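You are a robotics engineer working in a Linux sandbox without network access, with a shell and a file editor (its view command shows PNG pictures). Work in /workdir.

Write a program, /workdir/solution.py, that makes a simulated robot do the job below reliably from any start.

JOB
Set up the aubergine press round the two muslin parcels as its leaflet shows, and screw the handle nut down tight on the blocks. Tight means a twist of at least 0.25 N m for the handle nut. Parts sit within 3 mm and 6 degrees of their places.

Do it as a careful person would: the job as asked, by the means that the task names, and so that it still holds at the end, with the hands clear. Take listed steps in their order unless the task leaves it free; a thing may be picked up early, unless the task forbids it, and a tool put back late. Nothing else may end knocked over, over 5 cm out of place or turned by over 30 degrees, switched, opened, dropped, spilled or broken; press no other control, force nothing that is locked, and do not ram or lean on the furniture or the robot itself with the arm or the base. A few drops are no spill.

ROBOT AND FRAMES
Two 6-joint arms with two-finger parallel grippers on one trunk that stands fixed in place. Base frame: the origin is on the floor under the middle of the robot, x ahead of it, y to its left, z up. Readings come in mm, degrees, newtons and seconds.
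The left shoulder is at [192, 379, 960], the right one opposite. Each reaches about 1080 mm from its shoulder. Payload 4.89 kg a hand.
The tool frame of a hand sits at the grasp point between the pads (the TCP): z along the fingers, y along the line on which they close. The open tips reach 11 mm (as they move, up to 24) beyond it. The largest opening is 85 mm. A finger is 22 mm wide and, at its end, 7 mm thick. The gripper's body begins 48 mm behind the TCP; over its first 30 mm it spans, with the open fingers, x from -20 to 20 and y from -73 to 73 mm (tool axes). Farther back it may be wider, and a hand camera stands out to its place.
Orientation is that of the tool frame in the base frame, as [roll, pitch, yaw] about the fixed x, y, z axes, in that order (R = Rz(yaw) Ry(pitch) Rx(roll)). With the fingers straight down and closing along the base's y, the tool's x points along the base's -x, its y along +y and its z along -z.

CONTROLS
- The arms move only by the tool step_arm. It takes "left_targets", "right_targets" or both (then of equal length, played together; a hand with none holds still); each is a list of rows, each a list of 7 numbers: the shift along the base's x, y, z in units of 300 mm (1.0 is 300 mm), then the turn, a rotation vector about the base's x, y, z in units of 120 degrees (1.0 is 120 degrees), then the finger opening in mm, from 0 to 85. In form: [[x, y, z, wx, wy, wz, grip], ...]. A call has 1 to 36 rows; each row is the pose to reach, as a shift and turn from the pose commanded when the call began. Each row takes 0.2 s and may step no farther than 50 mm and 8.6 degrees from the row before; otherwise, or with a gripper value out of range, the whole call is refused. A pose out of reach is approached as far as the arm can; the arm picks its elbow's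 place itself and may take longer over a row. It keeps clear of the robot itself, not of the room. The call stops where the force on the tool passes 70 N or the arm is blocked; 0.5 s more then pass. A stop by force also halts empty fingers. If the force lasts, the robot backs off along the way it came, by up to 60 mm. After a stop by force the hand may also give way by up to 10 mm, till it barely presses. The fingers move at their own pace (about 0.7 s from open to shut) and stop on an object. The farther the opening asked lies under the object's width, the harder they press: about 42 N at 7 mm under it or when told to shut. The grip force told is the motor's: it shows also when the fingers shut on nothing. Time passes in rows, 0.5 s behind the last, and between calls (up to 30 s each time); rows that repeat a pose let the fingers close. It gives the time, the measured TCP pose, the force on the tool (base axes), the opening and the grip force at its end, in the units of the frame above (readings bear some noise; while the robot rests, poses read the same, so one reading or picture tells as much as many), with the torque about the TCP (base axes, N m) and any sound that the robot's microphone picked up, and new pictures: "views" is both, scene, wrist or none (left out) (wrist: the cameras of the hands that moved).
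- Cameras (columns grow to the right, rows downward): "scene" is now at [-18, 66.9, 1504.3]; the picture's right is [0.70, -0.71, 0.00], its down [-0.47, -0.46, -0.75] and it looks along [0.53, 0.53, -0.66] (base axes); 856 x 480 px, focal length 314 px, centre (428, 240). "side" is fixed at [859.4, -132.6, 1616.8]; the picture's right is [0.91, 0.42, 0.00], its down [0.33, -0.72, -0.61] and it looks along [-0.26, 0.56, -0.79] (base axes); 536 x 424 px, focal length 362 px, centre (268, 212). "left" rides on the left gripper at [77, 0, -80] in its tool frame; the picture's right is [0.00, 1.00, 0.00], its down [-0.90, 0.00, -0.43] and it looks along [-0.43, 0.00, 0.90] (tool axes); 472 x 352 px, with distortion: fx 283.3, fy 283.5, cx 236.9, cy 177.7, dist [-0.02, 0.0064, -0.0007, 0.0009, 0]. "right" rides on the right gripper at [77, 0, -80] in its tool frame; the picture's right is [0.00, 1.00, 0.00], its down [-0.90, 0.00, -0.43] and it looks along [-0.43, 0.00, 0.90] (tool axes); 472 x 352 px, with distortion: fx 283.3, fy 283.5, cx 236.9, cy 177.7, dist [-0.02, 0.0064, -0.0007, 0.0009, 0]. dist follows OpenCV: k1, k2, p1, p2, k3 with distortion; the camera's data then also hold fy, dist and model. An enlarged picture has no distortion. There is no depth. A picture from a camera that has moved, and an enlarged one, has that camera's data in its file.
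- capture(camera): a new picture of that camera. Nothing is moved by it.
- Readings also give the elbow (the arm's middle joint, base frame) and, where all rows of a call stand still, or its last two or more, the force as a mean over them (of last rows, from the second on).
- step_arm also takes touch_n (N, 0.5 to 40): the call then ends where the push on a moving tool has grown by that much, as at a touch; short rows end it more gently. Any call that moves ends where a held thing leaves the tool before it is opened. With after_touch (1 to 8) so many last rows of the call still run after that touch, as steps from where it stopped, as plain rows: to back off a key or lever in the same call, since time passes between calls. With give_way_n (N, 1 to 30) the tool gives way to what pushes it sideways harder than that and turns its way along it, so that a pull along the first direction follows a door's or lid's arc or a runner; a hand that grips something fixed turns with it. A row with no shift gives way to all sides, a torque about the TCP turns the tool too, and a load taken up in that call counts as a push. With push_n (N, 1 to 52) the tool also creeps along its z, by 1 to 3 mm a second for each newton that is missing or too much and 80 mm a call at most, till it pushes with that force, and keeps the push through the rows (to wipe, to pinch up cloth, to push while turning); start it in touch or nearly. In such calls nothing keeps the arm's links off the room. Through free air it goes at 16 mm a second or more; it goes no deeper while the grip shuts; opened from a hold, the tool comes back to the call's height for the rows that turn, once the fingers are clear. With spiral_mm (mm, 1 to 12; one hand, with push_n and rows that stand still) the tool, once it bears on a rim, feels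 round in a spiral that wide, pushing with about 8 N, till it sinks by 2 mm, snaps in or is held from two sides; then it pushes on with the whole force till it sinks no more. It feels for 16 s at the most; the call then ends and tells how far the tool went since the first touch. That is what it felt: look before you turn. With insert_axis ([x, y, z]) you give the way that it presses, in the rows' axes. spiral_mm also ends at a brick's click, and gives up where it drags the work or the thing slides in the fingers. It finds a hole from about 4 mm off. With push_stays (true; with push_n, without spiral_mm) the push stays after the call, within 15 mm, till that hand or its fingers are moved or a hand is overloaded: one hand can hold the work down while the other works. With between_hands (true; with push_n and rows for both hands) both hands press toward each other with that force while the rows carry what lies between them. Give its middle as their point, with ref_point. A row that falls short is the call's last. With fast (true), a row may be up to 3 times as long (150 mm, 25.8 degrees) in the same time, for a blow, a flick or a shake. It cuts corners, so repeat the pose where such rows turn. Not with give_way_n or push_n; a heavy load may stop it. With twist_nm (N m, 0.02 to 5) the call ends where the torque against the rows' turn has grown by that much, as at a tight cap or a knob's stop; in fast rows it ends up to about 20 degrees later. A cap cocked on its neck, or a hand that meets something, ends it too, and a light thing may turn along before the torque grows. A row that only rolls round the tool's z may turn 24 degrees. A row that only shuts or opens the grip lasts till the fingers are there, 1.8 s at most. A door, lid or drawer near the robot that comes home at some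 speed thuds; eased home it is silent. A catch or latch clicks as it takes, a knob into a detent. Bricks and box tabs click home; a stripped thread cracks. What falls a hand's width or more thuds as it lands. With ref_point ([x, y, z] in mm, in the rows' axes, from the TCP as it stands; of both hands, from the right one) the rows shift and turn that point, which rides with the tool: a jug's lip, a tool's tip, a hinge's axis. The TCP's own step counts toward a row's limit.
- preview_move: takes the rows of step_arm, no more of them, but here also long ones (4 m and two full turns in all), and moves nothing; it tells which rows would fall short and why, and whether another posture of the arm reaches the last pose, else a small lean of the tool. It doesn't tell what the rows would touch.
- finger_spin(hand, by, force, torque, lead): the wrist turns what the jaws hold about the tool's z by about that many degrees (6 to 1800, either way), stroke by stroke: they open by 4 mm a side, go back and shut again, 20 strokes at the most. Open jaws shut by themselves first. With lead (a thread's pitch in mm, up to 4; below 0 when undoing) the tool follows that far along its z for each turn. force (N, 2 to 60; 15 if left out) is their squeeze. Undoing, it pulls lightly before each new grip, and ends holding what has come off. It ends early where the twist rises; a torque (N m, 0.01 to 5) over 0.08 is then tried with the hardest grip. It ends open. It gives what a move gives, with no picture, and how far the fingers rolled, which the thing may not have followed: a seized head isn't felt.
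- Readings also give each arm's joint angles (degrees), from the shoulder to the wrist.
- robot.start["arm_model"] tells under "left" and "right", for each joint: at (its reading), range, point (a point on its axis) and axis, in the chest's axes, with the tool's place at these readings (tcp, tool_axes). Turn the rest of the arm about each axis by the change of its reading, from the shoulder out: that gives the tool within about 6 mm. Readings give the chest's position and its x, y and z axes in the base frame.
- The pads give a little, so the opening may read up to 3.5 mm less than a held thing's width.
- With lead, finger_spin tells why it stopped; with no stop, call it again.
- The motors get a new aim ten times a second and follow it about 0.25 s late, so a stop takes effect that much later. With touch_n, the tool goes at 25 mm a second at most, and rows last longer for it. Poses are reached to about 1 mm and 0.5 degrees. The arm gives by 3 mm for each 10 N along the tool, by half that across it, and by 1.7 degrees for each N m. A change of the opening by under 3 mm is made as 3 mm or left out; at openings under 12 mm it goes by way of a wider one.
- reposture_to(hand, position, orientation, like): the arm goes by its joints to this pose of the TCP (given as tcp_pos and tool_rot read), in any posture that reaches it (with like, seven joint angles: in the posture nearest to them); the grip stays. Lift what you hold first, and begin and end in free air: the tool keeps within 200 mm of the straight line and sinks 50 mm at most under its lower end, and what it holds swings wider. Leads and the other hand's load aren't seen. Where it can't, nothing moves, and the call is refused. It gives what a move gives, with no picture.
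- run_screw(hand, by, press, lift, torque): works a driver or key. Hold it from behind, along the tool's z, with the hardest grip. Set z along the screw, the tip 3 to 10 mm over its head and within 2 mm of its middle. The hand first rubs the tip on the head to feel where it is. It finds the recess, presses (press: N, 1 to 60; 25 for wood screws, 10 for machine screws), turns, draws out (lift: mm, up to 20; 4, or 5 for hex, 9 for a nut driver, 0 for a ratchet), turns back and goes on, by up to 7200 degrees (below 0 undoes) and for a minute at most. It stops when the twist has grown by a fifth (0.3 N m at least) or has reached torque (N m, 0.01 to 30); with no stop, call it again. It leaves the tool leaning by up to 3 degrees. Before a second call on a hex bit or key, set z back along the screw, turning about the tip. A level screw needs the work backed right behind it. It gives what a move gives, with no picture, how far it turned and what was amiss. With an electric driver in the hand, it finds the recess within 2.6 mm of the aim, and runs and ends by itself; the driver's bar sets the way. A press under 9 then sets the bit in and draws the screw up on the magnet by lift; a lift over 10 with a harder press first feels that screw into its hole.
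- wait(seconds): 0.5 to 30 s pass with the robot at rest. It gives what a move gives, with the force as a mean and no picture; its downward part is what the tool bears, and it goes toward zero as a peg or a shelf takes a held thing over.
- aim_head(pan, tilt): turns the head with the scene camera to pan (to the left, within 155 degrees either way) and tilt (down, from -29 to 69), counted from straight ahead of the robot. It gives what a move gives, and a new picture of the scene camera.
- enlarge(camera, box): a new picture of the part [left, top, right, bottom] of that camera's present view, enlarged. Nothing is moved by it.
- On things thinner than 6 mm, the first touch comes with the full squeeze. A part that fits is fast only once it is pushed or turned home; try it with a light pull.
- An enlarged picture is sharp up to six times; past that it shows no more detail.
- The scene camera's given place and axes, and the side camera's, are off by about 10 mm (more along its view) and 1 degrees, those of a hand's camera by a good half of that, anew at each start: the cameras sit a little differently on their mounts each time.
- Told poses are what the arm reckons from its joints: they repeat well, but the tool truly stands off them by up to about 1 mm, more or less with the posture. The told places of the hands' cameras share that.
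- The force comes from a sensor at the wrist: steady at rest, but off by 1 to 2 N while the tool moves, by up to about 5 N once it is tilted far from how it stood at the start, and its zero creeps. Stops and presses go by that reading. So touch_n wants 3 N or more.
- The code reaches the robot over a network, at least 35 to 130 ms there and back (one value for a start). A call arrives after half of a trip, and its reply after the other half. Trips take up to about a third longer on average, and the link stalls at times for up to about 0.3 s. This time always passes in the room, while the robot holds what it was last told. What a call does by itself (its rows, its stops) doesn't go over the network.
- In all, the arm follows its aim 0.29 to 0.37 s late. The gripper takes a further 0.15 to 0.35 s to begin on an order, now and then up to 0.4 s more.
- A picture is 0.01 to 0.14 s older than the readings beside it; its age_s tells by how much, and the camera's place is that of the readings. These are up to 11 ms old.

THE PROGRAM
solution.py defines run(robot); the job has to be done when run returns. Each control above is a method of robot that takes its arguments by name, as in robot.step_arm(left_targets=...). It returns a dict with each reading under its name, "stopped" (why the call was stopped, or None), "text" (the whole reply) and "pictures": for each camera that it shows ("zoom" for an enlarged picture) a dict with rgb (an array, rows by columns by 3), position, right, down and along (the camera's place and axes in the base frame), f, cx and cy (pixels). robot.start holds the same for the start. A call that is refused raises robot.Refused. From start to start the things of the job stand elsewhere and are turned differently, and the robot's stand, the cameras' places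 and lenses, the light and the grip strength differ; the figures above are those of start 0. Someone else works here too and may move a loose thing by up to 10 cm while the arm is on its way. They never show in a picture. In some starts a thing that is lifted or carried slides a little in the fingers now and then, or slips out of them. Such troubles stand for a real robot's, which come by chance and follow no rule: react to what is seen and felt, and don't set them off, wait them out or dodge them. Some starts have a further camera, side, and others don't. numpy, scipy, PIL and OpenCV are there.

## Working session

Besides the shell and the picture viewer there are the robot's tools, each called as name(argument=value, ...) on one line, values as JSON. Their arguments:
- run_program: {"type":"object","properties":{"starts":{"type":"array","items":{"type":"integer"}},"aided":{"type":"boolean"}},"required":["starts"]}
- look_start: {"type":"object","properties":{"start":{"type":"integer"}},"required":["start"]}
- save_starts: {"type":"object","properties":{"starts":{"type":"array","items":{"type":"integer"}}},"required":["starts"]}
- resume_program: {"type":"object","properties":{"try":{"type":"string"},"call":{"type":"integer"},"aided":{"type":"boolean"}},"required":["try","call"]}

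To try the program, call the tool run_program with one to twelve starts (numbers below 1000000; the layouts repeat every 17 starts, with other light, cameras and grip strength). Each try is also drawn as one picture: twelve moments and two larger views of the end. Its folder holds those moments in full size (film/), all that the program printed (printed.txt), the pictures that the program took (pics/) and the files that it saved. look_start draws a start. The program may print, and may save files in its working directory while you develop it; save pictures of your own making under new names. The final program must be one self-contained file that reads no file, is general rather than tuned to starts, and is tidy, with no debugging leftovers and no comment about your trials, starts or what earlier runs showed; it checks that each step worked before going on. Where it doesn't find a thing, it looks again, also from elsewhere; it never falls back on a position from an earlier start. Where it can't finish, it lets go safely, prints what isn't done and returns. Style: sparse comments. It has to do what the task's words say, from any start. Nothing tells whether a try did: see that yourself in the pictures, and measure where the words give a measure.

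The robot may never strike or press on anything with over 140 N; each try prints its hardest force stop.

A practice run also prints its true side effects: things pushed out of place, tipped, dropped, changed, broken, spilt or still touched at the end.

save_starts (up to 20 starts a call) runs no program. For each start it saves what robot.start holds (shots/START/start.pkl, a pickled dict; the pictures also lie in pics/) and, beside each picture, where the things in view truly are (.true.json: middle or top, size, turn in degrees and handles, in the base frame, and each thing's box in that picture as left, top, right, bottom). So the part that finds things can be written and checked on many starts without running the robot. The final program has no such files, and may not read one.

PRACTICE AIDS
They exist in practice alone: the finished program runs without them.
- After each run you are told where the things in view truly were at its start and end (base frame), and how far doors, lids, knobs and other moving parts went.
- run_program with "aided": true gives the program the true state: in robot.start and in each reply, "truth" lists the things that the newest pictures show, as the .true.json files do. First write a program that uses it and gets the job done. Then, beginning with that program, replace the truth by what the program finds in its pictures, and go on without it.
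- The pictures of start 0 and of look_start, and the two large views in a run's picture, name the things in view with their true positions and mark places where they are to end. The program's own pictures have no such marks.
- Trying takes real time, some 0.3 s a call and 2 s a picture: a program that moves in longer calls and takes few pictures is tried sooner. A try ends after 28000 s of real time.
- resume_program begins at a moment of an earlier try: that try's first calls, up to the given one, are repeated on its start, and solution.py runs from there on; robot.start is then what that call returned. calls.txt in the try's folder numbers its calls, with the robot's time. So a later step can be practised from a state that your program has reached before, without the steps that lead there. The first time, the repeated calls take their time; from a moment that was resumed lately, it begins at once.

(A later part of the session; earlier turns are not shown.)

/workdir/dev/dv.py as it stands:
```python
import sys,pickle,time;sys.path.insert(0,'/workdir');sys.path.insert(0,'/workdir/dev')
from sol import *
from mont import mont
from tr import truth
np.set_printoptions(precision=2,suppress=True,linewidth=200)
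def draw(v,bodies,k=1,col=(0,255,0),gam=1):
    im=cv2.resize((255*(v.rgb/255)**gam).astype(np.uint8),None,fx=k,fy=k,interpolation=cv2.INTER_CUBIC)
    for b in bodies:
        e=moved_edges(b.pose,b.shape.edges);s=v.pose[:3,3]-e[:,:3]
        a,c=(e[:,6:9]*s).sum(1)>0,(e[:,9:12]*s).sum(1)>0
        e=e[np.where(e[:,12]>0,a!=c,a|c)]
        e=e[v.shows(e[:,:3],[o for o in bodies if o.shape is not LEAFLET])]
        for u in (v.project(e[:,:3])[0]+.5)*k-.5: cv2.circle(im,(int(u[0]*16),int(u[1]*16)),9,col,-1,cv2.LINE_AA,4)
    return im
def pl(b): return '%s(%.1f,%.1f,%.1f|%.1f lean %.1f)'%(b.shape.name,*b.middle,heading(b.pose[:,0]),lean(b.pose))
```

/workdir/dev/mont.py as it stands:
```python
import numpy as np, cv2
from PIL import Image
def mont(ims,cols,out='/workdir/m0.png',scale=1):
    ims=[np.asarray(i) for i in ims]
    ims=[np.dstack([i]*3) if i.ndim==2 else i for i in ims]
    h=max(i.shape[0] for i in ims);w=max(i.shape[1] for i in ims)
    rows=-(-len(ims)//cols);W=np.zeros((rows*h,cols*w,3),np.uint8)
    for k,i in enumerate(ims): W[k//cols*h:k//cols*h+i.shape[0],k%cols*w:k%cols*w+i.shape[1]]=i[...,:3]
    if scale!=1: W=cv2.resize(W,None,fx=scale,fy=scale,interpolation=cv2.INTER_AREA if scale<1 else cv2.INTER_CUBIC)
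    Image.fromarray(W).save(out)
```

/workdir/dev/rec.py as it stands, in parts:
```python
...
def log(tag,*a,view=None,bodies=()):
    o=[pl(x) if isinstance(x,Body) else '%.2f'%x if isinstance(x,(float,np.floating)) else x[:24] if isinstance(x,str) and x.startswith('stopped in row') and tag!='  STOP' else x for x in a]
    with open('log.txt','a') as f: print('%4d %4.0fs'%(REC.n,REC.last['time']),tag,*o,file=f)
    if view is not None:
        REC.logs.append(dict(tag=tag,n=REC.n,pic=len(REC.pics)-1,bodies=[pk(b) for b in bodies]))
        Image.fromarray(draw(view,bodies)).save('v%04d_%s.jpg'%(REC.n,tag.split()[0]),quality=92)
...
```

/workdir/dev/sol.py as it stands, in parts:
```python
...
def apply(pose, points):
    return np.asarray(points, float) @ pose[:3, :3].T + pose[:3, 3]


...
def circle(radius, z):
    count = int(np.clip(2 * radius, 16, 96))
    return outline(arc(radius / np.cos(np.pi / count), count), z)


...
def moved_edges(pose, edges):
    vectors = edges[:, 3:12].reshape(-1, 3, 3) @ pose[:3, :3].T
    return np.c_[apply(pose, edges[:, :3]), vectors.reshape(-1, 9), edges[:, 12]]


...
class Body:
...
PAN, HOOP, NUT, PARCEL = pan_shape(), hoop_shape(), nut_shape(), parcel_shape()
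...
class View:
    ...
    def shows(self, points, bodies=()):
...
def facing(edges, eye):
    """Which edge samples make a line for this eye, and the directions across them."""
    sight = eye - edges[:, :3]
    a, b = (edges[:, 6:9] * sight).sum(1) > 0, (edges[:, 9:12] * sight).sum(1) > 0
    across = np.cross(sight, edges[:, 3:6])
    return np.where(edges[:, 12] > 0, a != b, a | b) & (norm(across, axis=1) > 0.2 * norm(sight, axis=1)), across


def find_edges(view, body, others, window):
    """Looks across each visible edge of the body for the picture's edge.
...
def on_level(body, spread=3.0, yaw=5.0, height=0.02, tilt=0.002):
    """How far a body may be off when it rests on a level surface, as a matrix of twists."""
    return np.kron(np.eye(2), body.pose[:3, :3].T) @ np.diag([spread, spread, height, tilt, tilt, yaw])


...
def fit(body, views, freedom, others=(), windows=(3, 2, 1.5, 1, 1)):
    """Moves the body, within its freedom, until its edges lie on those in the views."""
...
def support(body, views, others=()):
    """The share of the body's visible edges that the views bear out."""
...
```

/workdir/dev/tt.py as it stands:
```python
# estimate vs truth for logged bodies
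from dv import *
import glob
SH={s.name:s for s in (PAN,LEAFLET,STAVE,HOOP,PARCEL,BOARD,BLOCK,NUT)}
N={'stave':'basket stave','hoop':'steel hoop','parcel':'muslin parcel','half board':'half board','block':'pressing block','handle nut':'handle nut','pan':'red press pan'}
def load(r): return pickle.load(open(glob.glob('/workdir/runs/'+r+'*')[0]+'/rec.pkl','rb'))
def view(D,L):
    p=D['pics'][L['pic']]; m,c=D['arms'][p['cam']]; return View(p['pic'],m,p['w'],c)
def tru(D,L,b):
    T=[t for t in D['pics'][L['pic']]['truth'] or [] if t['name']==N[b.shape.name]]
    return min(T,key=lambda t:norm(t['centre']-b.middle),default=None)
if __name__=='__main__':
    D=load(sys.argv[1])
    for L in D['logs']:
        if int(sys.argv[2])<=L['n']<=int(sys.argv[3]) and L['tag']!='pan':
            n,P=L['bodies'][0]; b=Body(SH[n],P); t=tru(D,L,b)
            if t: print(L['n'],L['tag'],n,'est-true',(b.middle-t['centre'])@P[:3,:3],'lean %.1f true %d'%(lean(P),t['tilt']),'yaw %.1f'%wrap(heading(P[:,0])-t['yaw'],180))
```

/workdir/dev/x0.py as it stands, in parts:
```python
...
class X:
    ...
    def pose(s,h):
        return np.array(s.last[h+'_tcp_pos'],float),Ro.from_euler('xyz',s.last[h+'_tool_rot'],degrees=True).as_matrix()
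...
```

```bash
cd /workdir; for s in 10 13; do grep -B3 -E "TROUBLE" runs/019_start$s/log.txt | cut -c1-120; done; cd dev; python ch.py 019_start13 | grep -E "board|block"; grep -E "placed 1[1-4]|other 1[1-4]" ../runs/019_start13/log.txt;  python ch.py 019_start2 | grep -E "board|block|parcel"; python - <<'E'
from mont import *
import re,glob
ims=[]
for s in (10,13):
    for l in open('/workdir/runs/019_start%d/log.txt'%s):
        if 'TROUBLE' in l:
            n=int(l.split()[0]); f=[g for k in (0,1) for g in glob.glob('/workdir/runs/019_start%d/v%04d_*.jpg'%(s,n-k)) if 'hold' not in g]
            if f: ims.append(np.array(Image.open(f[0])))
mont(ims,4)
E
```

```text
 150  312s hold [-0.02  0.3  -0.   -0.01  0.01 -0.03] 0.79 12.00
 152  320s hold [-0.02  0.01 -0.   -0.03  0.01 -0.05] 0.84 12.00
 152  320s pan [ 0.13 -0.57  0.71] 0.37
 152  320s TROUBLE the pan isn't where it was
 151  322s hold [ 0.04 -0.39  0.    0.04 -0.02 -0.02] 0.84 11.90
 153  327s hold [ 0.03  0.08 -0.01  0.07 -0.02 -0.04] 0.86 11.90
 153  327s pan [-0.24  0.1  -0.24] 0.41
 153  327s TROUBLE the pan isn't where it was
--
 202  424s === ck 9
 202  424s plan 9 stave(952.6,47.9,795.0|94.5 lean 0.0) left 38.00 12 28 7.47 direct
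 205  434s look stave(953.2,48.8,795.0|94.9 lean 0.0) [ 0.54  0.94 -0.  ] 0.41
 206  436s TROUBLE the stave isn't where it was
--
 328  653s placed 15 [-1.47  1.86  0.03] 0.17 0.82
 328  653s === ck 16
 331  660s pan [0.02 0.09 0.19] 0.28
 331  660s TROUBLE the pan isn't where it was
259 +board 0.2,25.9,91 y0 t0
274 +board 0.5,-26.6,91 y-180 t0
277 ~board -0.3,-27.7,91 y-180 t0
288 +block -17.2,-0.8,112 y-180 t0
303 +block 17.0,-0.1,112 y-1 t1
 262  542s placed 11 [ 0.97 -0.07  0.14] 0.25 0.92
 277  569s   other 11 [0.23 0.13 0.08] 0.14 0.93
 277  569s placed 12 [ 0.28 -0.24  0.16] 0.74 0.94
 291  590s placed 13 [ 0.98 -0.33 -0.02] 0.14 0.97
 306  618s   other 13 [ 0.95 -0.34 -0.03] 0.14 0.88
 306  618s placed 14 [ 0.01 -1.18 -0.04] 1.06 0.77
64 +parcel 0.6,26.5,52 y-3 t0
80 +parcel 0.7,-25.5,52 y-180 t0
83 ~parcel 0.6,26.5,52 y-1 t0
243 +board 0.6,26.5,91 y0 t0
260 +board 0.7,-25.5,91 y-174 t0
281 ~board -0.3,-27.5,91 y-180 t0
295 +block -16.9,-0.2,112 y179 t0
310 +block 17.2,0.2,112 y177 t0
324 ~board -1.3,-26.5,91 y-180 t0
```

View /workdir/m0.png

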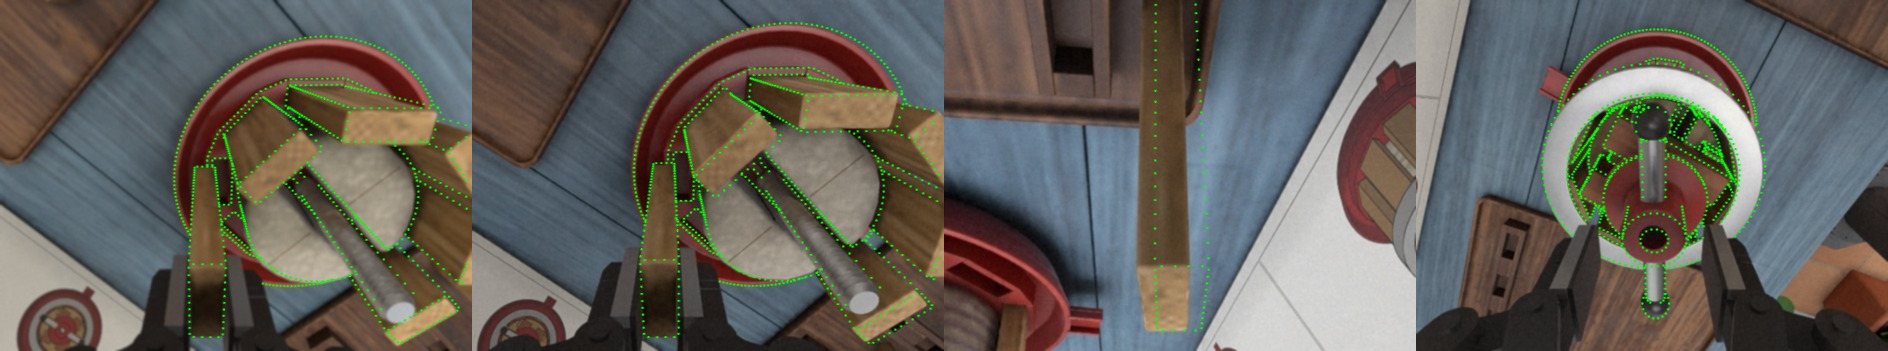

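```bash
cd /workdir/dev; cat > tr.py <<'E'
from tt import *
import copy
R=[]
rim=circle(86.3,26.8); isrim=abs(norm(PAN.edges[:,:2],axis=1)-86.3)<.5
inner=copy.copy(PAN); inner.edges=PAN.edges[~isrim]; outer=copy.copy(PAN); outer.edges=rim
for r in ['019_start2','019_start10','019_start12','019_start13','019_start14','018_start4','016_start3','017_start5','017_start7']:
    D=load(r)
    for L in D['logs']:
        if L['tag']!='pan' or len(L['bodies'])>6: continue
        bs=[Body(SH[n],P) for n,P in L['bodies']]; v=view(D,L)
        p=Body(inner,bs[0].pose); fit(p,[v],on_level(p,2,1),bs[1:],(1.5,1,.8))
        if support(p,[v],bs[1:])<.7: continue
        b=Body(outer,p.pose); o,J,c=find_edges(v,b,bs[1:],2.5)
        e=moved_edges(b.pose,rim); keep,_=facing(e,v.pose[:3,3]); keep[keep]=v.shows(e[keep,:3],[b,*bs[1:]])
        pts=rim[keep,:3]; rad=pts*[1,1,0]/86.3; eye=apply(inv(b.pose),v.pose[:3,3]); s=eye-pts
        ang=np.degrees(np.arctan2((s*rad).sum(1),s[:,2])); sg=np.sign((J[:,:3]*rad).sum(1))
        R+=list(zip(ang,o*sg,c,(J[:,:3]*rad).sum(1)*sg,J[:,2]*sg))
R=np.array(R); R=R[R[:,2]>2]
for a in range(-60,40,10):
    m=(R[:,0]>a)&(R[:,0]<a+10)
    if m.sum()>20: print(a,m.sum(),np.percentile(R[m,1],[10,25,50,75,90]))
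for m in (R[:,0]<-5,R[:,0]>5,R[:,0]>-99): print(least_squares(lambda x:R[m,3]*x[0]+R[m,4]*x[1]-R[m,1],[0,0],loss='cauchy',f_scale=.3).x)
E
python tr.py
```

```text
Traceback (most recent call last):
  File "/workdir/dev/tr.py", line 1, in <module>
    from tt import *
  File "/workdir/dev/tt.py", line 2, in <module>
    from dv import *
  File "/workdir/dev/dv.py", line 4, in <module>
    from tr import truth
  File "/workdir/dev/tr.py", line 4, in <module>
    rim=circle(86.3,26.8); isrim=abs(norm(PAN.edges[:,:2],axis=1)-86.3)<.5
        ^^^^^^
NameError: name 'circle' is not defined
```

```bash
cd /workdir/dev; mv tr.py trim.py; ls -la __pycache__ | grep "tr\."; cat dv.py; grep -l "from tr import\|import tr\b" *.py; grep -n "truth(" *.py | head
```

```text
import sys,pickle,time;sys.path.insert(0,'/workdir');sys.path.insert(0,'/workdir/dev')
from sol import *
from mont import mont
from tr import truth
np.set_printoptions(precision=2,suppress=True,linewidth=200)
def draw(v,bodies,k=1,col=(0,255,0),gam=1):
    im=cv2.resize((255*(v.rgb/255)**gam).astype(np.uint8),None,fx=k,fy=k,interpolation=cv2.INTER_CUBIC)
    for b in bodies:
        e=moved_edges(b.pose,b.shape.edges);s=v.pose[:3,3]-e[:,:3]
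        a,c=(e[:,6:9]*s).sum(1)>0,(e[:,9:12]*s).sum(1)>0
        e=e[np.where(e[:,12]>0,a!=c,a|c)]
        e=e[v.shows(e[:,:3],[o for o in bodies if o.shape is not LEAFLET])]
        for u in (v.project(e[:,:3])[0]+.5)*k-.5: cv2.circle(im,(int(u[0]*16),int(u[1]*16)),9,col,-1,cv2.LINE_AA,4)
    return im
def pl(b): return '%s(%.1f,%.1f,%.1f|%.1f lean %.1f)'%(b.shape.name,*b.middle,heading(b.pose[:,0]),lean(b.pose))
dv.py
g7.py
g7.py:18:    c=[t for t in truth(s) if 'pan' in t['name']][0]['centre']
lay.py:6:    for t in truth(k):
sim.py:11:    for x in truth(k):
t1.py:6:    t=[t for t in truth(s) if 'pan' in t['name']][0]
t5.py:3:T={s:truth(s) for s in range(17)}
t6.py:3:C=pickle.load(open('cal.pkl','rb')); T={s:truth(s) for s in range(17)}
t7.py:4:    T=[x for x in truth(k) if 'pan' in x['name']][0]
t9.py:17:C=pickle.load(open('cal.pkl','rb')); T={s:truth(s) for s in range(17)}ls: cannot access '__pycache__': No such file or directory
```

```bash
cd /workdir; ls; ls dev src; wc -l src/*.py; cat dev/build.sh; cat dev/dv.py; cat dev/tt.py
```

```text
dev
k0.py
m0.png
m1.png
pics
runs
shots
solution.py
src
start0
tr.py
dev:
P16.pkl
P16b.pkl
P16c.pkl
build.sh
c16.pkl
cal.pkl
ch.py
dv.py
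e1.py
e18.py
e2.py
e3.py
ed.py
g1.py
g2.py
g3.py
g4.py
g5.py
g6.py
g7.py
ih.py
lay.py
mont.py
mv.py
old_b_tail.py
q.py
rec.py
s0.txt
s1.txt
sg.py
sim.py
sl.py
sol.py
src_015
src_017
src_old
t1.py
t2.py
t3.py
t4.py
t5.py
t6.py
t7.py
t8.py
t9.py
t_all.py
t_rev.py
ta.py
tc.py
tf.py
tp.py
trim.py
ts.py
tt.py
v0.py
x0.py
x1.py
x2.py
x3.py
x4.py
x5.py

src:
a_shapes.py
b_vision.py
c_search.py
d_arm.py
e_grasps.py
f_job.py
  275 src/a_shapes.py
  149 src/b_vision.py
  191 src/c_search.py
  208 src/d_arm.py
  168 src/e_grasps.py
  618 src/f_job.py
 1609 total
#!/bin/bash
# build.sh [extra test file]
cd /workdir; cat src/[a-y]_*.py > dev/sol.py; cat dev/sol.py $1 > solution.py
import sys,pickle,time;sys.path.insert(0,'/workdir');sys.path.insert(0,'/workdir/dev')
from sol import *
from mont import mont
from tr import truth
np.set_printoptions(precision=2,suppress=True,linewidth=200)
def draw(v,bodies,k=1,col=(0,255,0),gam=1):
    im=cv2.resize((255*(v.rgb/255)**gam).astype(np.uint8),None,fx=k,fy=k,interpolation=cv2.INTER_CUBIC)
    for b in bodies:
        e=moved_edges(b.pose,b.shape.edges);s=v.pose[:3,3]-e[:,:3]
        a,c=(e[:,6:9]*s).sum(1)>0,(e[:,9:12]*s).sum(1)>0
        e=e[np.where(e[:,12]>0,a!=c,a|c)]
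        e=e[v.shows(e[:,:3],[o for o in bodies if o.shape is not LEAFLET])]
        for u in (v.project(e[:,:3])[0]+.5)*k-.5: cv2.circle(im,(int(u[0]*16),int(u[1]*16)),9,col,-1,cv2.LINE_AA,4)
    return im
def pl(b): return '%s(%.1f,%.1f,%.1f|%.1f lean %.1f)'%(b.shape.name,*b.middle,heading(b.pose[:,0]),lean(b.pose))
# estimate vs truth for logged bodies
from dv import *
import glob
SH={s.name:s for s in (PAN,LEAFLET,STAVE,HOOP,PARCEL,BOARD,BLOCK,NUT)}
N={'stave':'basket stave','hoop':'steel hoop','parcel':'muslin parcel','half board':'half board','block':'pressing block','handle nut':'handle nut','pan':'red press pan'}
def load(r): return pickle.load(open(glob.glob('/workdir/runs/'+r+'*')[0]+'/rec.pkl','rb'))
def view(D,L):
    p=D['pics'][L['pic']]; m,c=D['arms'][p['cam']]; return View(p['pic'],m,p['w'],c)
def tru(D,L,b):
    T=[t for t in D['pics'][L['pic']]['truth'] or [] if t['name']==N[b.shape.name]]
    return min(T,key=lambda t:norm(t['centre']-b.middle),default=None)
if __name__=='__main__':
    D=load(sys.argv[1])
    for L in D['logs']:
        if int(sys.argv[2])<=L['n']<=int(sys.argv[3]) and L['tag']!='pan':
            n,P=L['bodies'][0]; b=Body(SH[n],P); t=tru(D,L,b)
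            if t: print(L['n'],L['tag'],n,'est-true',(b.middle-t['centre'])@P[:3,:3],'lean %.1f true %d'%(lean(P),t['tilt']),'yaw %.1f'%wrap(heading(P[:,0])-t['yaw'],180))
```

```bash
cd /workdir; cat src/a_shapes.py src/b_vision.py
```

```text
"""Sets up the aubergine press in the leaflet's order and tightens its handle nut.

Lengths are in mm, angles in degrees, poses are 4x4 matrices in the base frame.
"""
from collections import Counter, namedtuple
from functools import lru_cache
from itertools import islice, product

import cv2
import numpy as np
from numpy.linalg import inv, norm
from scipy.ndimage import gaussian_filter, maximum_filter
from scipy.optimize import least_squares, linear_sum_assignment
from scipy.spatial import ConvexHull
from scipy.spatial.transform import Rotation

TABLE, TRAY = 740.0, 745.0
HANDS = ("left", "right")
UP = np.array([0.0, 0.0, 1.0])


class Trouble(Exception):
    """A step went wrong; it may be tried again after a fresh look at the spot."""

    def __init__(self, message, spot=None):
        super().__init__(message)
        self.spot = spot


class Lost(Trouble):
    def __init__(self, body):
        super().__init__(f"the {body.shape.name} isn't where it was", body.middle)


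# ---------------------------------------------------------------- poses

def shift(x=0.0, y=0.0, z=0.0):
    pose = np.eye(4)
    pose[:3, 3] = x, y, z
    return pose


def turn(x=0.0, y=0.0, z=0.0):
    pose = np.eye(4)
    pose[:3, :3] = Rotation.from_rotvec([x, y, z], degrees=True).as_matrix()
    return pose


def at(x, y, z, yaw=0.0):
    return shift(x, y, z) @ turn(z=yaw)


def twist(six):
    return shift(*six[:3]) @ turn(*six[3:])


def untwist(pose):
    return np.r_[pose[:3, 3], Rotation.from_matrix(pose[:3, :3]).as_rotvec(degrees=True)]


def apply(pose, points):
    return np.asarray(points, float) @ pose[:3, :3].T + pose[:3, 3]


def raised(pose, height):
    return shift(z=height) @ pose


def wrap(angle, period=360.0):
    return (angle + period / 2) % period - period / 2


def heading(vector):
    return np.degrees(np.arctan2(vector[1], vector[0]))


def lean(pose):
    return np.degrees(np.arccos(min(1.0, abs(pose[2, 2]))))


DOWN = turn(y=180)


# ---------------------------------------------------------------- shapes

def line(a, b, faces=(UP, UP), smooth=False, step=3.0):
    """Edge samples; a row holds point, tangent, both face normals and a flag for rounded edges."""
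    a, b = np.array(a, float), np.array(b, float)
    count = int(np.clip(round(norm(b - a) / step), 1, 24))
    points = a + np.outer((np.arange(count) + 0.5) / count, b - a)
    return np.c_[points, np.tile(np.r_[(b - a) / norm(b - a), faces[0], faces[1], smooth], (count, 1))]


def arc(radius, count=24, start=0.0, end=360.0):
    angles = np.radians(np.linspace(start, end, count, endpoint=end - start < 360))
    return radius * np.c_[np.cos(angles), np.sin(angles)]


def rectangle(x0, x1, y0, y1):
    return np.array([(x0, y0), (x1, y0), (x1, y1), (x0, y1)], float)


def outline(corners, z):
    return np.vstack([line((*a, z), (*b, z)) for a, b in zip(corners, np.roll(corners, -1, 0))])


def circle(radius, z):
    count = int(np.clip(2 * radius, 16, 96))
    return outline(arc(radius / np.cos(np.pi / count), count), z)


def prism(corners, z0, z1):
    return np.array([(x, y, z) for x, y in corners for z in (z0, z1)])


def box(x0, x1, y0, y1, z0, z1):
    return prism(rectangle(x0, x1, y0, y1), z0, z1)


def segment(radius, flat, trim=0.0):
    """A disc's part beyond y = flat, with its two tips cut off by trim."""
    start = np.degrees(np.arcsin(flat / radius)) + trim
    corners = arc(radius, 17, start, 180 - start)
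    return np.vstack([corners, [(x, flat) for x in corners[[-1, 0], 0]]]) if trim else corners


def moved_edges(pose, edges):
    vectors = edges[:, 3:12].reshape(-1, 3, 3) @ pose[:3, :3].T
    return np.c_[apply(pose, edges[:, :3]), vectors.reshape(-1, 9), edges[:, 12]]


def convex(points):
    """Face planes and edge samples of the points' convex hull."""
    hull = ConvexHull(points)
    edges = []
    for i, neighbours in enumerate(hull.neighbors):
        for k, j in enumerate(neighbours):
            faces = hull.equations[[i, j], :3]
            if j > i and faces[0] @ faces[1] < 0.9999:
                a, b = points[np.delete(hull.simplices[i], k)]
                edges.append(line(a, b, faces, faces[0] @ faces[1] > 0.68))
    return np.unique(hull.equations.round(4) + 0.0, axis=0), np.vstack(edges)


class Shape:
    """A union of convex pieces, with the edges that a camera can find on it.

    It looks the same after a turn by period; tint is its colour's difference from the table's.
    """

    def __init__(self, name, pieces, edges=None, marks=(), period=360, tint=None):
        planes, own = zip(*map(convex, pieces))
        self.name, self.period, self.tint = name, period, tint
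        self.planes = np.vstack(planes)
        self.first = np.cumsum([0] + [len(p) for p in planes[:-1]])
        self.corners = np.vstack(pieces)
        self.points = np.vstack([self.corners] + [e[:, :3] for e in own] + [p.mean(0) for p in pieces])
        self.edges = np.vstack([*(own if edges is None else edges), *marks])
        self.middle = (self.corners.min(0) + self.corners.max(0)) / 2
        self.radius = norm(self.corners - self.middle, axis=1).max()

    def distance(self, points):
        heights = points @ self.planes[:, :3].T + self.planes[:, 3]
        return np.maximum.reduceat(heights, self.first, axis=1).min(1)

    def hides(self, points, eye):
        near = points @ self.planes[:, :3].T + self.planes[:, 3] + 0.25
        rate = self.planes[:, :3] @ eye + self.planes[:, 3] + 0.25 - near + 1e-9
        cross = -near / rate
        enter = np.maximum.reduceat(np.where(rate < 0, cross, 0), self.first, axis=1)
        leave = np.minimum.reduceat(np.where(rate > 0, cross, 1), self.first, axis=1)
        return (np.maximum(enter, 0) < np.minimum(leave, 1)).any(1)


class Body:
    def __init__(self, shape, pose):
        self.shape, self.pose = shape, pose

    @property
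    def middle(self):
        return apply(self.pose, self.shape.middle)

    @property
    def heights(self):
        z = apply(self.pose, self.shape.corners)[:, 2]
        return z.min(), z.max()

    def distance(self, points):
        return self.shape.distance(apply(inv(self.pose), points))

    def gap(self, other, limit=30.0):
        """A lower bound of the distance between two bodies, at most limit."""
        gap = limit
        if norm(self.middle - other.middle) < self.shape.radius + other.shape.radius + limit:
            for a, b in ((self, other), (other, self)):
                points = apply(inv(a.pose) @ b.pose, b.shape.points)
                low, high = a.shape.corners.min(0) - limit, a.shape.corners.max(0) + limit
                points = points[((points > low) & (points < high)).all(1)]
                if len(points):
                    gap = min(gap, a.shape.distance(points).min())
        return gap


# Heights over the pan's foot, and the radii of the slots and of the blocks' seats.
SLOT_FLOOR, PLATFORM, SPINDLE_TOP = 11.5, 25.5, 146.0
SLOT_RADIUS, SEAT_OFFSET = 54.25, 17.6


def pan_shape():
    spindle = prism(arc(5.9), PLATFORM, SPINDLE_TOP - 1)
    slot = np.vstack([outline(rectangle(47.6, 60.9, -16.7, 16.7), PLATFORM),
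                      line((64.3, -16.7, PLATFORM), (64.3, 16.7, PLATFORM)),
                      line((64.3, 16.7, PLATFORM), (57.3, 33.7, PLATFORM))])
    rod = convex(spindle)[1]
    edges = [moved_edges(turn(z=a), slot) for a in range(0, 360, 45)]
    edges += [circle(86.3, 26.8), rod[(rod[:, 12] > 0) & (rod[:, 2] > 40)]]
    edges += [line((-45, y, PLATFORM + 7), (45, y, PLATFORM + 7)) for y in (-2.9, 2.9)]
    return Shape("pan", [prism(arc(86.5), 0, PLATFORM), box(-45, 45, -3, 3, PLATFORM, PLATFORM + 7),
                         spindle, box(-11, 11, -103, -86, 16, PLATFORM)], edges, period=45, tint=(78, -14))


def hoop_shape():
    pieces = [prism(np.vstack([arc(52, 2, a, a + 22.5), arc(67, 3, a, a + 22.5)]), 0, 19)
              for a in np.arange(0, 360, 22.5)]
    return Shape("hoop", pieces, [circle(66.1, 19), circle(51.4, 19)], period=5, tint=(10, -9))


def nut_shape():
    ball = np.vstack([prism(arc(7.5 * np.cos(a), 12), -7.5 * np.sin(a), 7.5 * np.sin(a)) for a in (0.3, 0.8, 1.3)])
    bar = apply(shift(z=26) @ turn(y=90), prism(arc(5, 16), -43, 43))
    flange = np.vstack([prism(arc(28, 32), 0, 3), prism(arc(14, 32), 0, 8)])
    hub = prism(arc(14, 32), 0, 36.5)
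    return Shape("handle nut", [hub, flange, bar, ball + (48, 0, 26), ball + (-48, 0, 26)],
                 marks=[circle(6.1, 36.5)], period=180, tint=(78, -14))


def parcel_shape():
    layers = ((4.4, 0), (1.3, 1.3), (0, 4.4), (0, 49.4), (0.75, 51.1), (2.5, 51.9))
    points = [(x, y, z) for inset, z in layers for x, y in segment(43.2 - inset, 7.6 + inset, 9.7)]
    return Shape("parcel", [np.array(points)], tint=(18, -21))


PAN, HOOP, NUT, PARCEL = pan_shape(), hoop_shape(), nut_shape(), parcel_shape()
STAVE = Shape("stave", [box(-16, 16, -6, 6, 0, 100)], period=180, tint=(31, -42))
BLOCK = Shape("block", [box(-10, 10, -36, 36, 0, 24)], period=180, tint=(50, -39))
BOARD = Shape("half board", [prism(segment(45.6, 7.6), 0, 9.5), box(-32, 32, 18.6, 30.6, 9.5, 22)]
              + [box(a, b, 18.6, 30.6, 22, 26) for a, b in ((-32, -29), (-6.2, 6.2), (29, 32))], tint=(29, -44))
LEAFLET = Shape("leaflet", [np.array([(x, y, z) for x in (-225, 225) for y, z in ((-12, 0), (142, 268), (200, 0))], float)])
# What bounds the table, in a frame over its middle line, FRONT behind its front edge.
HALF_WIDTH, FRONT = 665, 190
ROOM = Shape("room", [box(HALF_WIDTH, 900, -1500, 800, -700, 1500), box(-900, -HALF_WIDTH, -1500, 800, -700, 400),
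                      box(-900, 900, 480, 800, -700, 1500), box(-700, 700, 300, 500, 0, 160)])


def tip_reach(opening):
    """How far the fingertips stand beyond the TCP."""
    return 11 + 0.925 * (np.sqrt(57.15 ** 2 - (opening / 2 - 4.9) ** 2) - 43.05)


@lru_cache(maxsize=None)
def gripper(opening):
    half, tip = opening / 2, tip_reach(opening)
    knee = 68 + 0.06 * opening
    links = [(11, rectangle(half, half + 6.7, tip - 37.5, tip)),
             (8, rectangle(half + 6.5, half + 12.5, tip - 40, tip - 6)),
             (13.5, np.array([(1.5, -38), (13, -38), (30, -46), (33, -52), (24, -58), (1.5, -48)]) + (half, tip)),
             (15, [(half + 33, tip - 50), (half + 20, tip - 56), (38, -95), (knee, -68 - opening / 4), (knee, -100)]),
             (19.5, [(half + 2, tip - 41), (half + 14, tip - 41), (half + 14, tip - 49), (7, -77), (19, -77)])]
    pieces = [np.array([(x, side * y, z) for x in (-width, width) for y, z in corners], float)
              for side in (-1, 1) for width, corners in links]
    pieces += [box(-20, 20, -40, 40, -98, -48), prism(arc(44, 8), -200, -95),
               box(-60, -36, -20, 20, -122, -78), box(60, 104, -18, 18, -113, -70)]
    shape = Shape("gripper", pieces)
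    shape.fingers = Shape("fingers", pieces[:11])
    return shape


# ---------------------------------------------------------------- pictures

CAMERA = shift(77, 0, -80) @ turn(y=-25.5) @ turn(z=90)
HAND_PICTURE, HAND_FOCAL = np.array([472, 352]), 283.0


def camera_pose(picture):
    axes = np.array([picture["right"], picture["down"], picture["along"]]).T
    pose = shift(*picture["position"])
    pose[:3, :3] = Rotation.from_matrix(axes).as_matrix()
    return pose


def sample(image, pixels):
    flat = pixels.reshape(-1, pixels.shape[-2], 2).astype(np.float32)
    values = cv2.remap(image, flat, None, cv2.INTER_LINEAR, borderMode=cv2.BORDER_REPLICATE)
    return values.reshape(pixels.shape[:-1] + image.shape[2:])


class View:
    """A picture with its camera; mount is how far that sits off its told place, cast the table's colour in it."""

    def __init__(self, picture, mount=np.eye(4), opening=None, cast=(-12, 10)):
        rgb, self.cast = picture["rgb"], cast
        self.f, self.centre = picture["f"], np.array([picture["cx"], picture["cy"]]) - 0.5
        if "dist" in picture:
            ideal = np.array([[self.f, 0, self.centre[0]], [0, self.f, self.centre[1]], [0, 0, 1]])
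            lens = ideal.copy()
            lens[1, 1] = picture["fy"]
            rgb = cv2.undistort(rgb, lens, np.array(picture["dist"], float), None, ideal)
        self.rgb = cv2.GaussianBlur(rgb.astype(np.float32), (0, 0), 0.7)
        self.tone = 100 * np.sqrt(self.rgb / 255)
        self.size = np.array(rgb.shape[1::-1])
        self.told = camera_pose(picture)
        self.pose = self.told @ mount
        self.tool = self.told @ inv(CAMERA)
        self.screens = [] if opening is None else [Body(gripper(round(opening)).fingers, self.tool)]

    def project(self, points):
        local = apply(inv(self.pose), points)
        depth = np.maximum(local[..., 2], 1.0)
        return local[..., :2] / depth[..., None] * self.f + self.centre, depth

    def frames(self, points):
        pixels, _ = self.project(points)
        return ((pixels > 4) & (pixels < self.size - 5)).all(-1)

    def chroma(self, points):
        rgb = sample(self.rgb, self.project(points)[0]) + 1
        return 100 * np.log(rgb[..., ::2] / rgb[..., 1:2])

    def matches(self, points, tint):
        """From 0 to 1: how well the colours at the points agree with a tint."""
        spread = 8 + 0.004 * (tint[0] - 25) ** 2, 8
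        return np.exp(-(((self.chroma(points) - self.cast - tint) / spread) ** 2).sum(-1) / 4) * self.frames(points)

    def shows(self, points, bodies=()):
        seen = self.frames(points)
        eye = self.pose[:3, 3]
        for body in [*bodies, *self.screens]:
            rays = points - eye
            off = norm(np.cross(rays, body.middle - eye), axis=1) / norm(rays, axis=1)
            close = seen & (off < body.shape.radius)
            if close.any():
                local = inv(body.pose)
                seen[close] = ~body.shape.hides(apply(local, points[close]), apply(local, eye))
        return seen


def facing(edges, eye):
    """Which edge samples make a line for this eye, and the directions across them."""
    sight = eye - edges[:, :3]
    a, b = (edges[:, 6:9] * sight).sum(1) > 0, (edges[:, 9:12] * sight).sum(1) > 0
    across = np.cross(sight, edges[:, 3:6])
    return np.where(edges[:, 12] > 0, a != b, a | b) & (norm(across, axis=1) > 0.2 * norm(sight, axis=1)), across


def find_edges(view, body, others, window):
    """Looks across each visible edge of the body for the picture's edge.

    Gives the offsets in mm, their derivatives by the body's twist, and the contrasts.
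    """
    edges = moved_edges(body.pose, body.shape.edges)
    keep, across = facing(edges, view.pose[:3, 3])
    keep[keep] = view.shows(edges[keep, :3], [body, *others])
    if not keep.any():
        return np.zeros(0), np.zeros((0, 6)), np.zeros(0)
    points, across = edges[keep, :3], across[keep] / norm(across[keep], axis=1)[:, None]
    pixels, depth = view.project(points)
    along = view.project(points + edges[keep, 3:6])[0] - pixels
    along /= norm(along, axis=1)[:, None]
    normal = along[:, ::-1] * (-1, 1)
    scale = ((view.project(points + across)[0] - pixels) * normal).sum(1)
    reach = max(1.5, window * view.f / np.median(depth))
    steps = np.arange(-np.ceil(reach) - 1, np.ceil(reach) + 1.1, 0.5)
    comb = pixels[:, None] + steps[None, :, None] * normal[:, None]
    profile = sum(sample(view.tone, comb + k * along[:, None]) for k in (-2, 0, 2)) / 3
    slope = norm(profile[:, 2:] - profile[:, :-2], axis=2)
    left, middle, right = slope[:, :-2], slope[:, 1:-1], slope[:, 2:]
    merit = ((middle > left) & (middle >= right)) * np.sqrt(middle) * np.exp(-(steps[2:-2] / reach) ** 2)
    best = np.arange(len(points)), merit.argmax(1)
    fine = (left - right)[best] / np.minimum((left - 2 * middle + right)[best], -1e-6)
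    offsets = (steps[2:-2][best[1]] + 0.25 * np.clip(fine, -1, 1)) / scale
    local = across @ body.pose[:3, :3]
    jacobian = np.c_[local, np.radians(np.cross(body.shape.edges[keep, :3], local))]
    return offsets, jacobian, middle[best] * (merit[best] > 0)


def normal_equations(view, body, others, window):
    offsets, jacobian, contrast = find_edges(view, body, others, window)
    weights = np.clip(contrast / 4, 0, 1) ** 2 / (1 + (2.5 * offsets / window) ** 2) ** 2
    return jacobian.T * weights @ jacobian, jacobian.T * weights @ offsets


def on_level(body, spread=3.0, yaw=5.0, height=0.02, tilt=0.002):
    """How far a body may be off when it rests on a level surface, as a matrix of twists."""
    return np.kron(np.eye(2), body.pose[:3, :3].T) @ np.diag([spread, spread, height, tilt, tilt, yaw])


def in_fingers(body, tool, slide=3.0, swing=3.0):
    """How far a body may be off between a tool's pads, as a matrix of twists."""
    local = inv(body.pose) @ tool
    x, y, z = local[:3, :3].T
    pivot = local[:3, 3] + 15 * z
    slides = [np.r_[axis * size, 0, 0, 0] for axis, size in ((x, slide), (y, 1.0), (z, slide))]
    turns = [np.r_[np.radians(np.cross(pivot, axis)), axis] * size for axis, size in ((x, 0.2), (y, swing), (z, 0.5))]
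    return np.array(slides + turns).T


def fit(body, views, freedom, others=(), windows=(3, 2, 1.5, 1, 1)):
    """Moves the body, within its freedom, until its edges lie on those in the views."""
    start, x = body.pose, np.zeros(freedom.shape[1])
    for window in np.repeat(windows, 2):
        matrix, vector = map(sum, zip(*(normal_equations(v, body, others, window) for v in views)))
        x += np.linalg.solve(freedom.T @ matrix @ freedom + np.eye(len(x)), freedom.T @ vector - x)
        body.pose = start @ twist(freedom @ x)


def support(body, views, others=()):
    """The share of the body's visible edges that the views bear out."""
    hits = total = 0
    for view in views:
        offsets, _, contrast = find_edges(view, body, others, 2.5)
        slack = max(0.7, 0.7 * norm(body.middle - view.pose[:3, 3]) / view.f)
        hits += (np.clip(contrast / 3, 0, 1) * (abs(offsets) < slack)).sum()
        total += len(offsets)
    return hits / max(total, 30)
```

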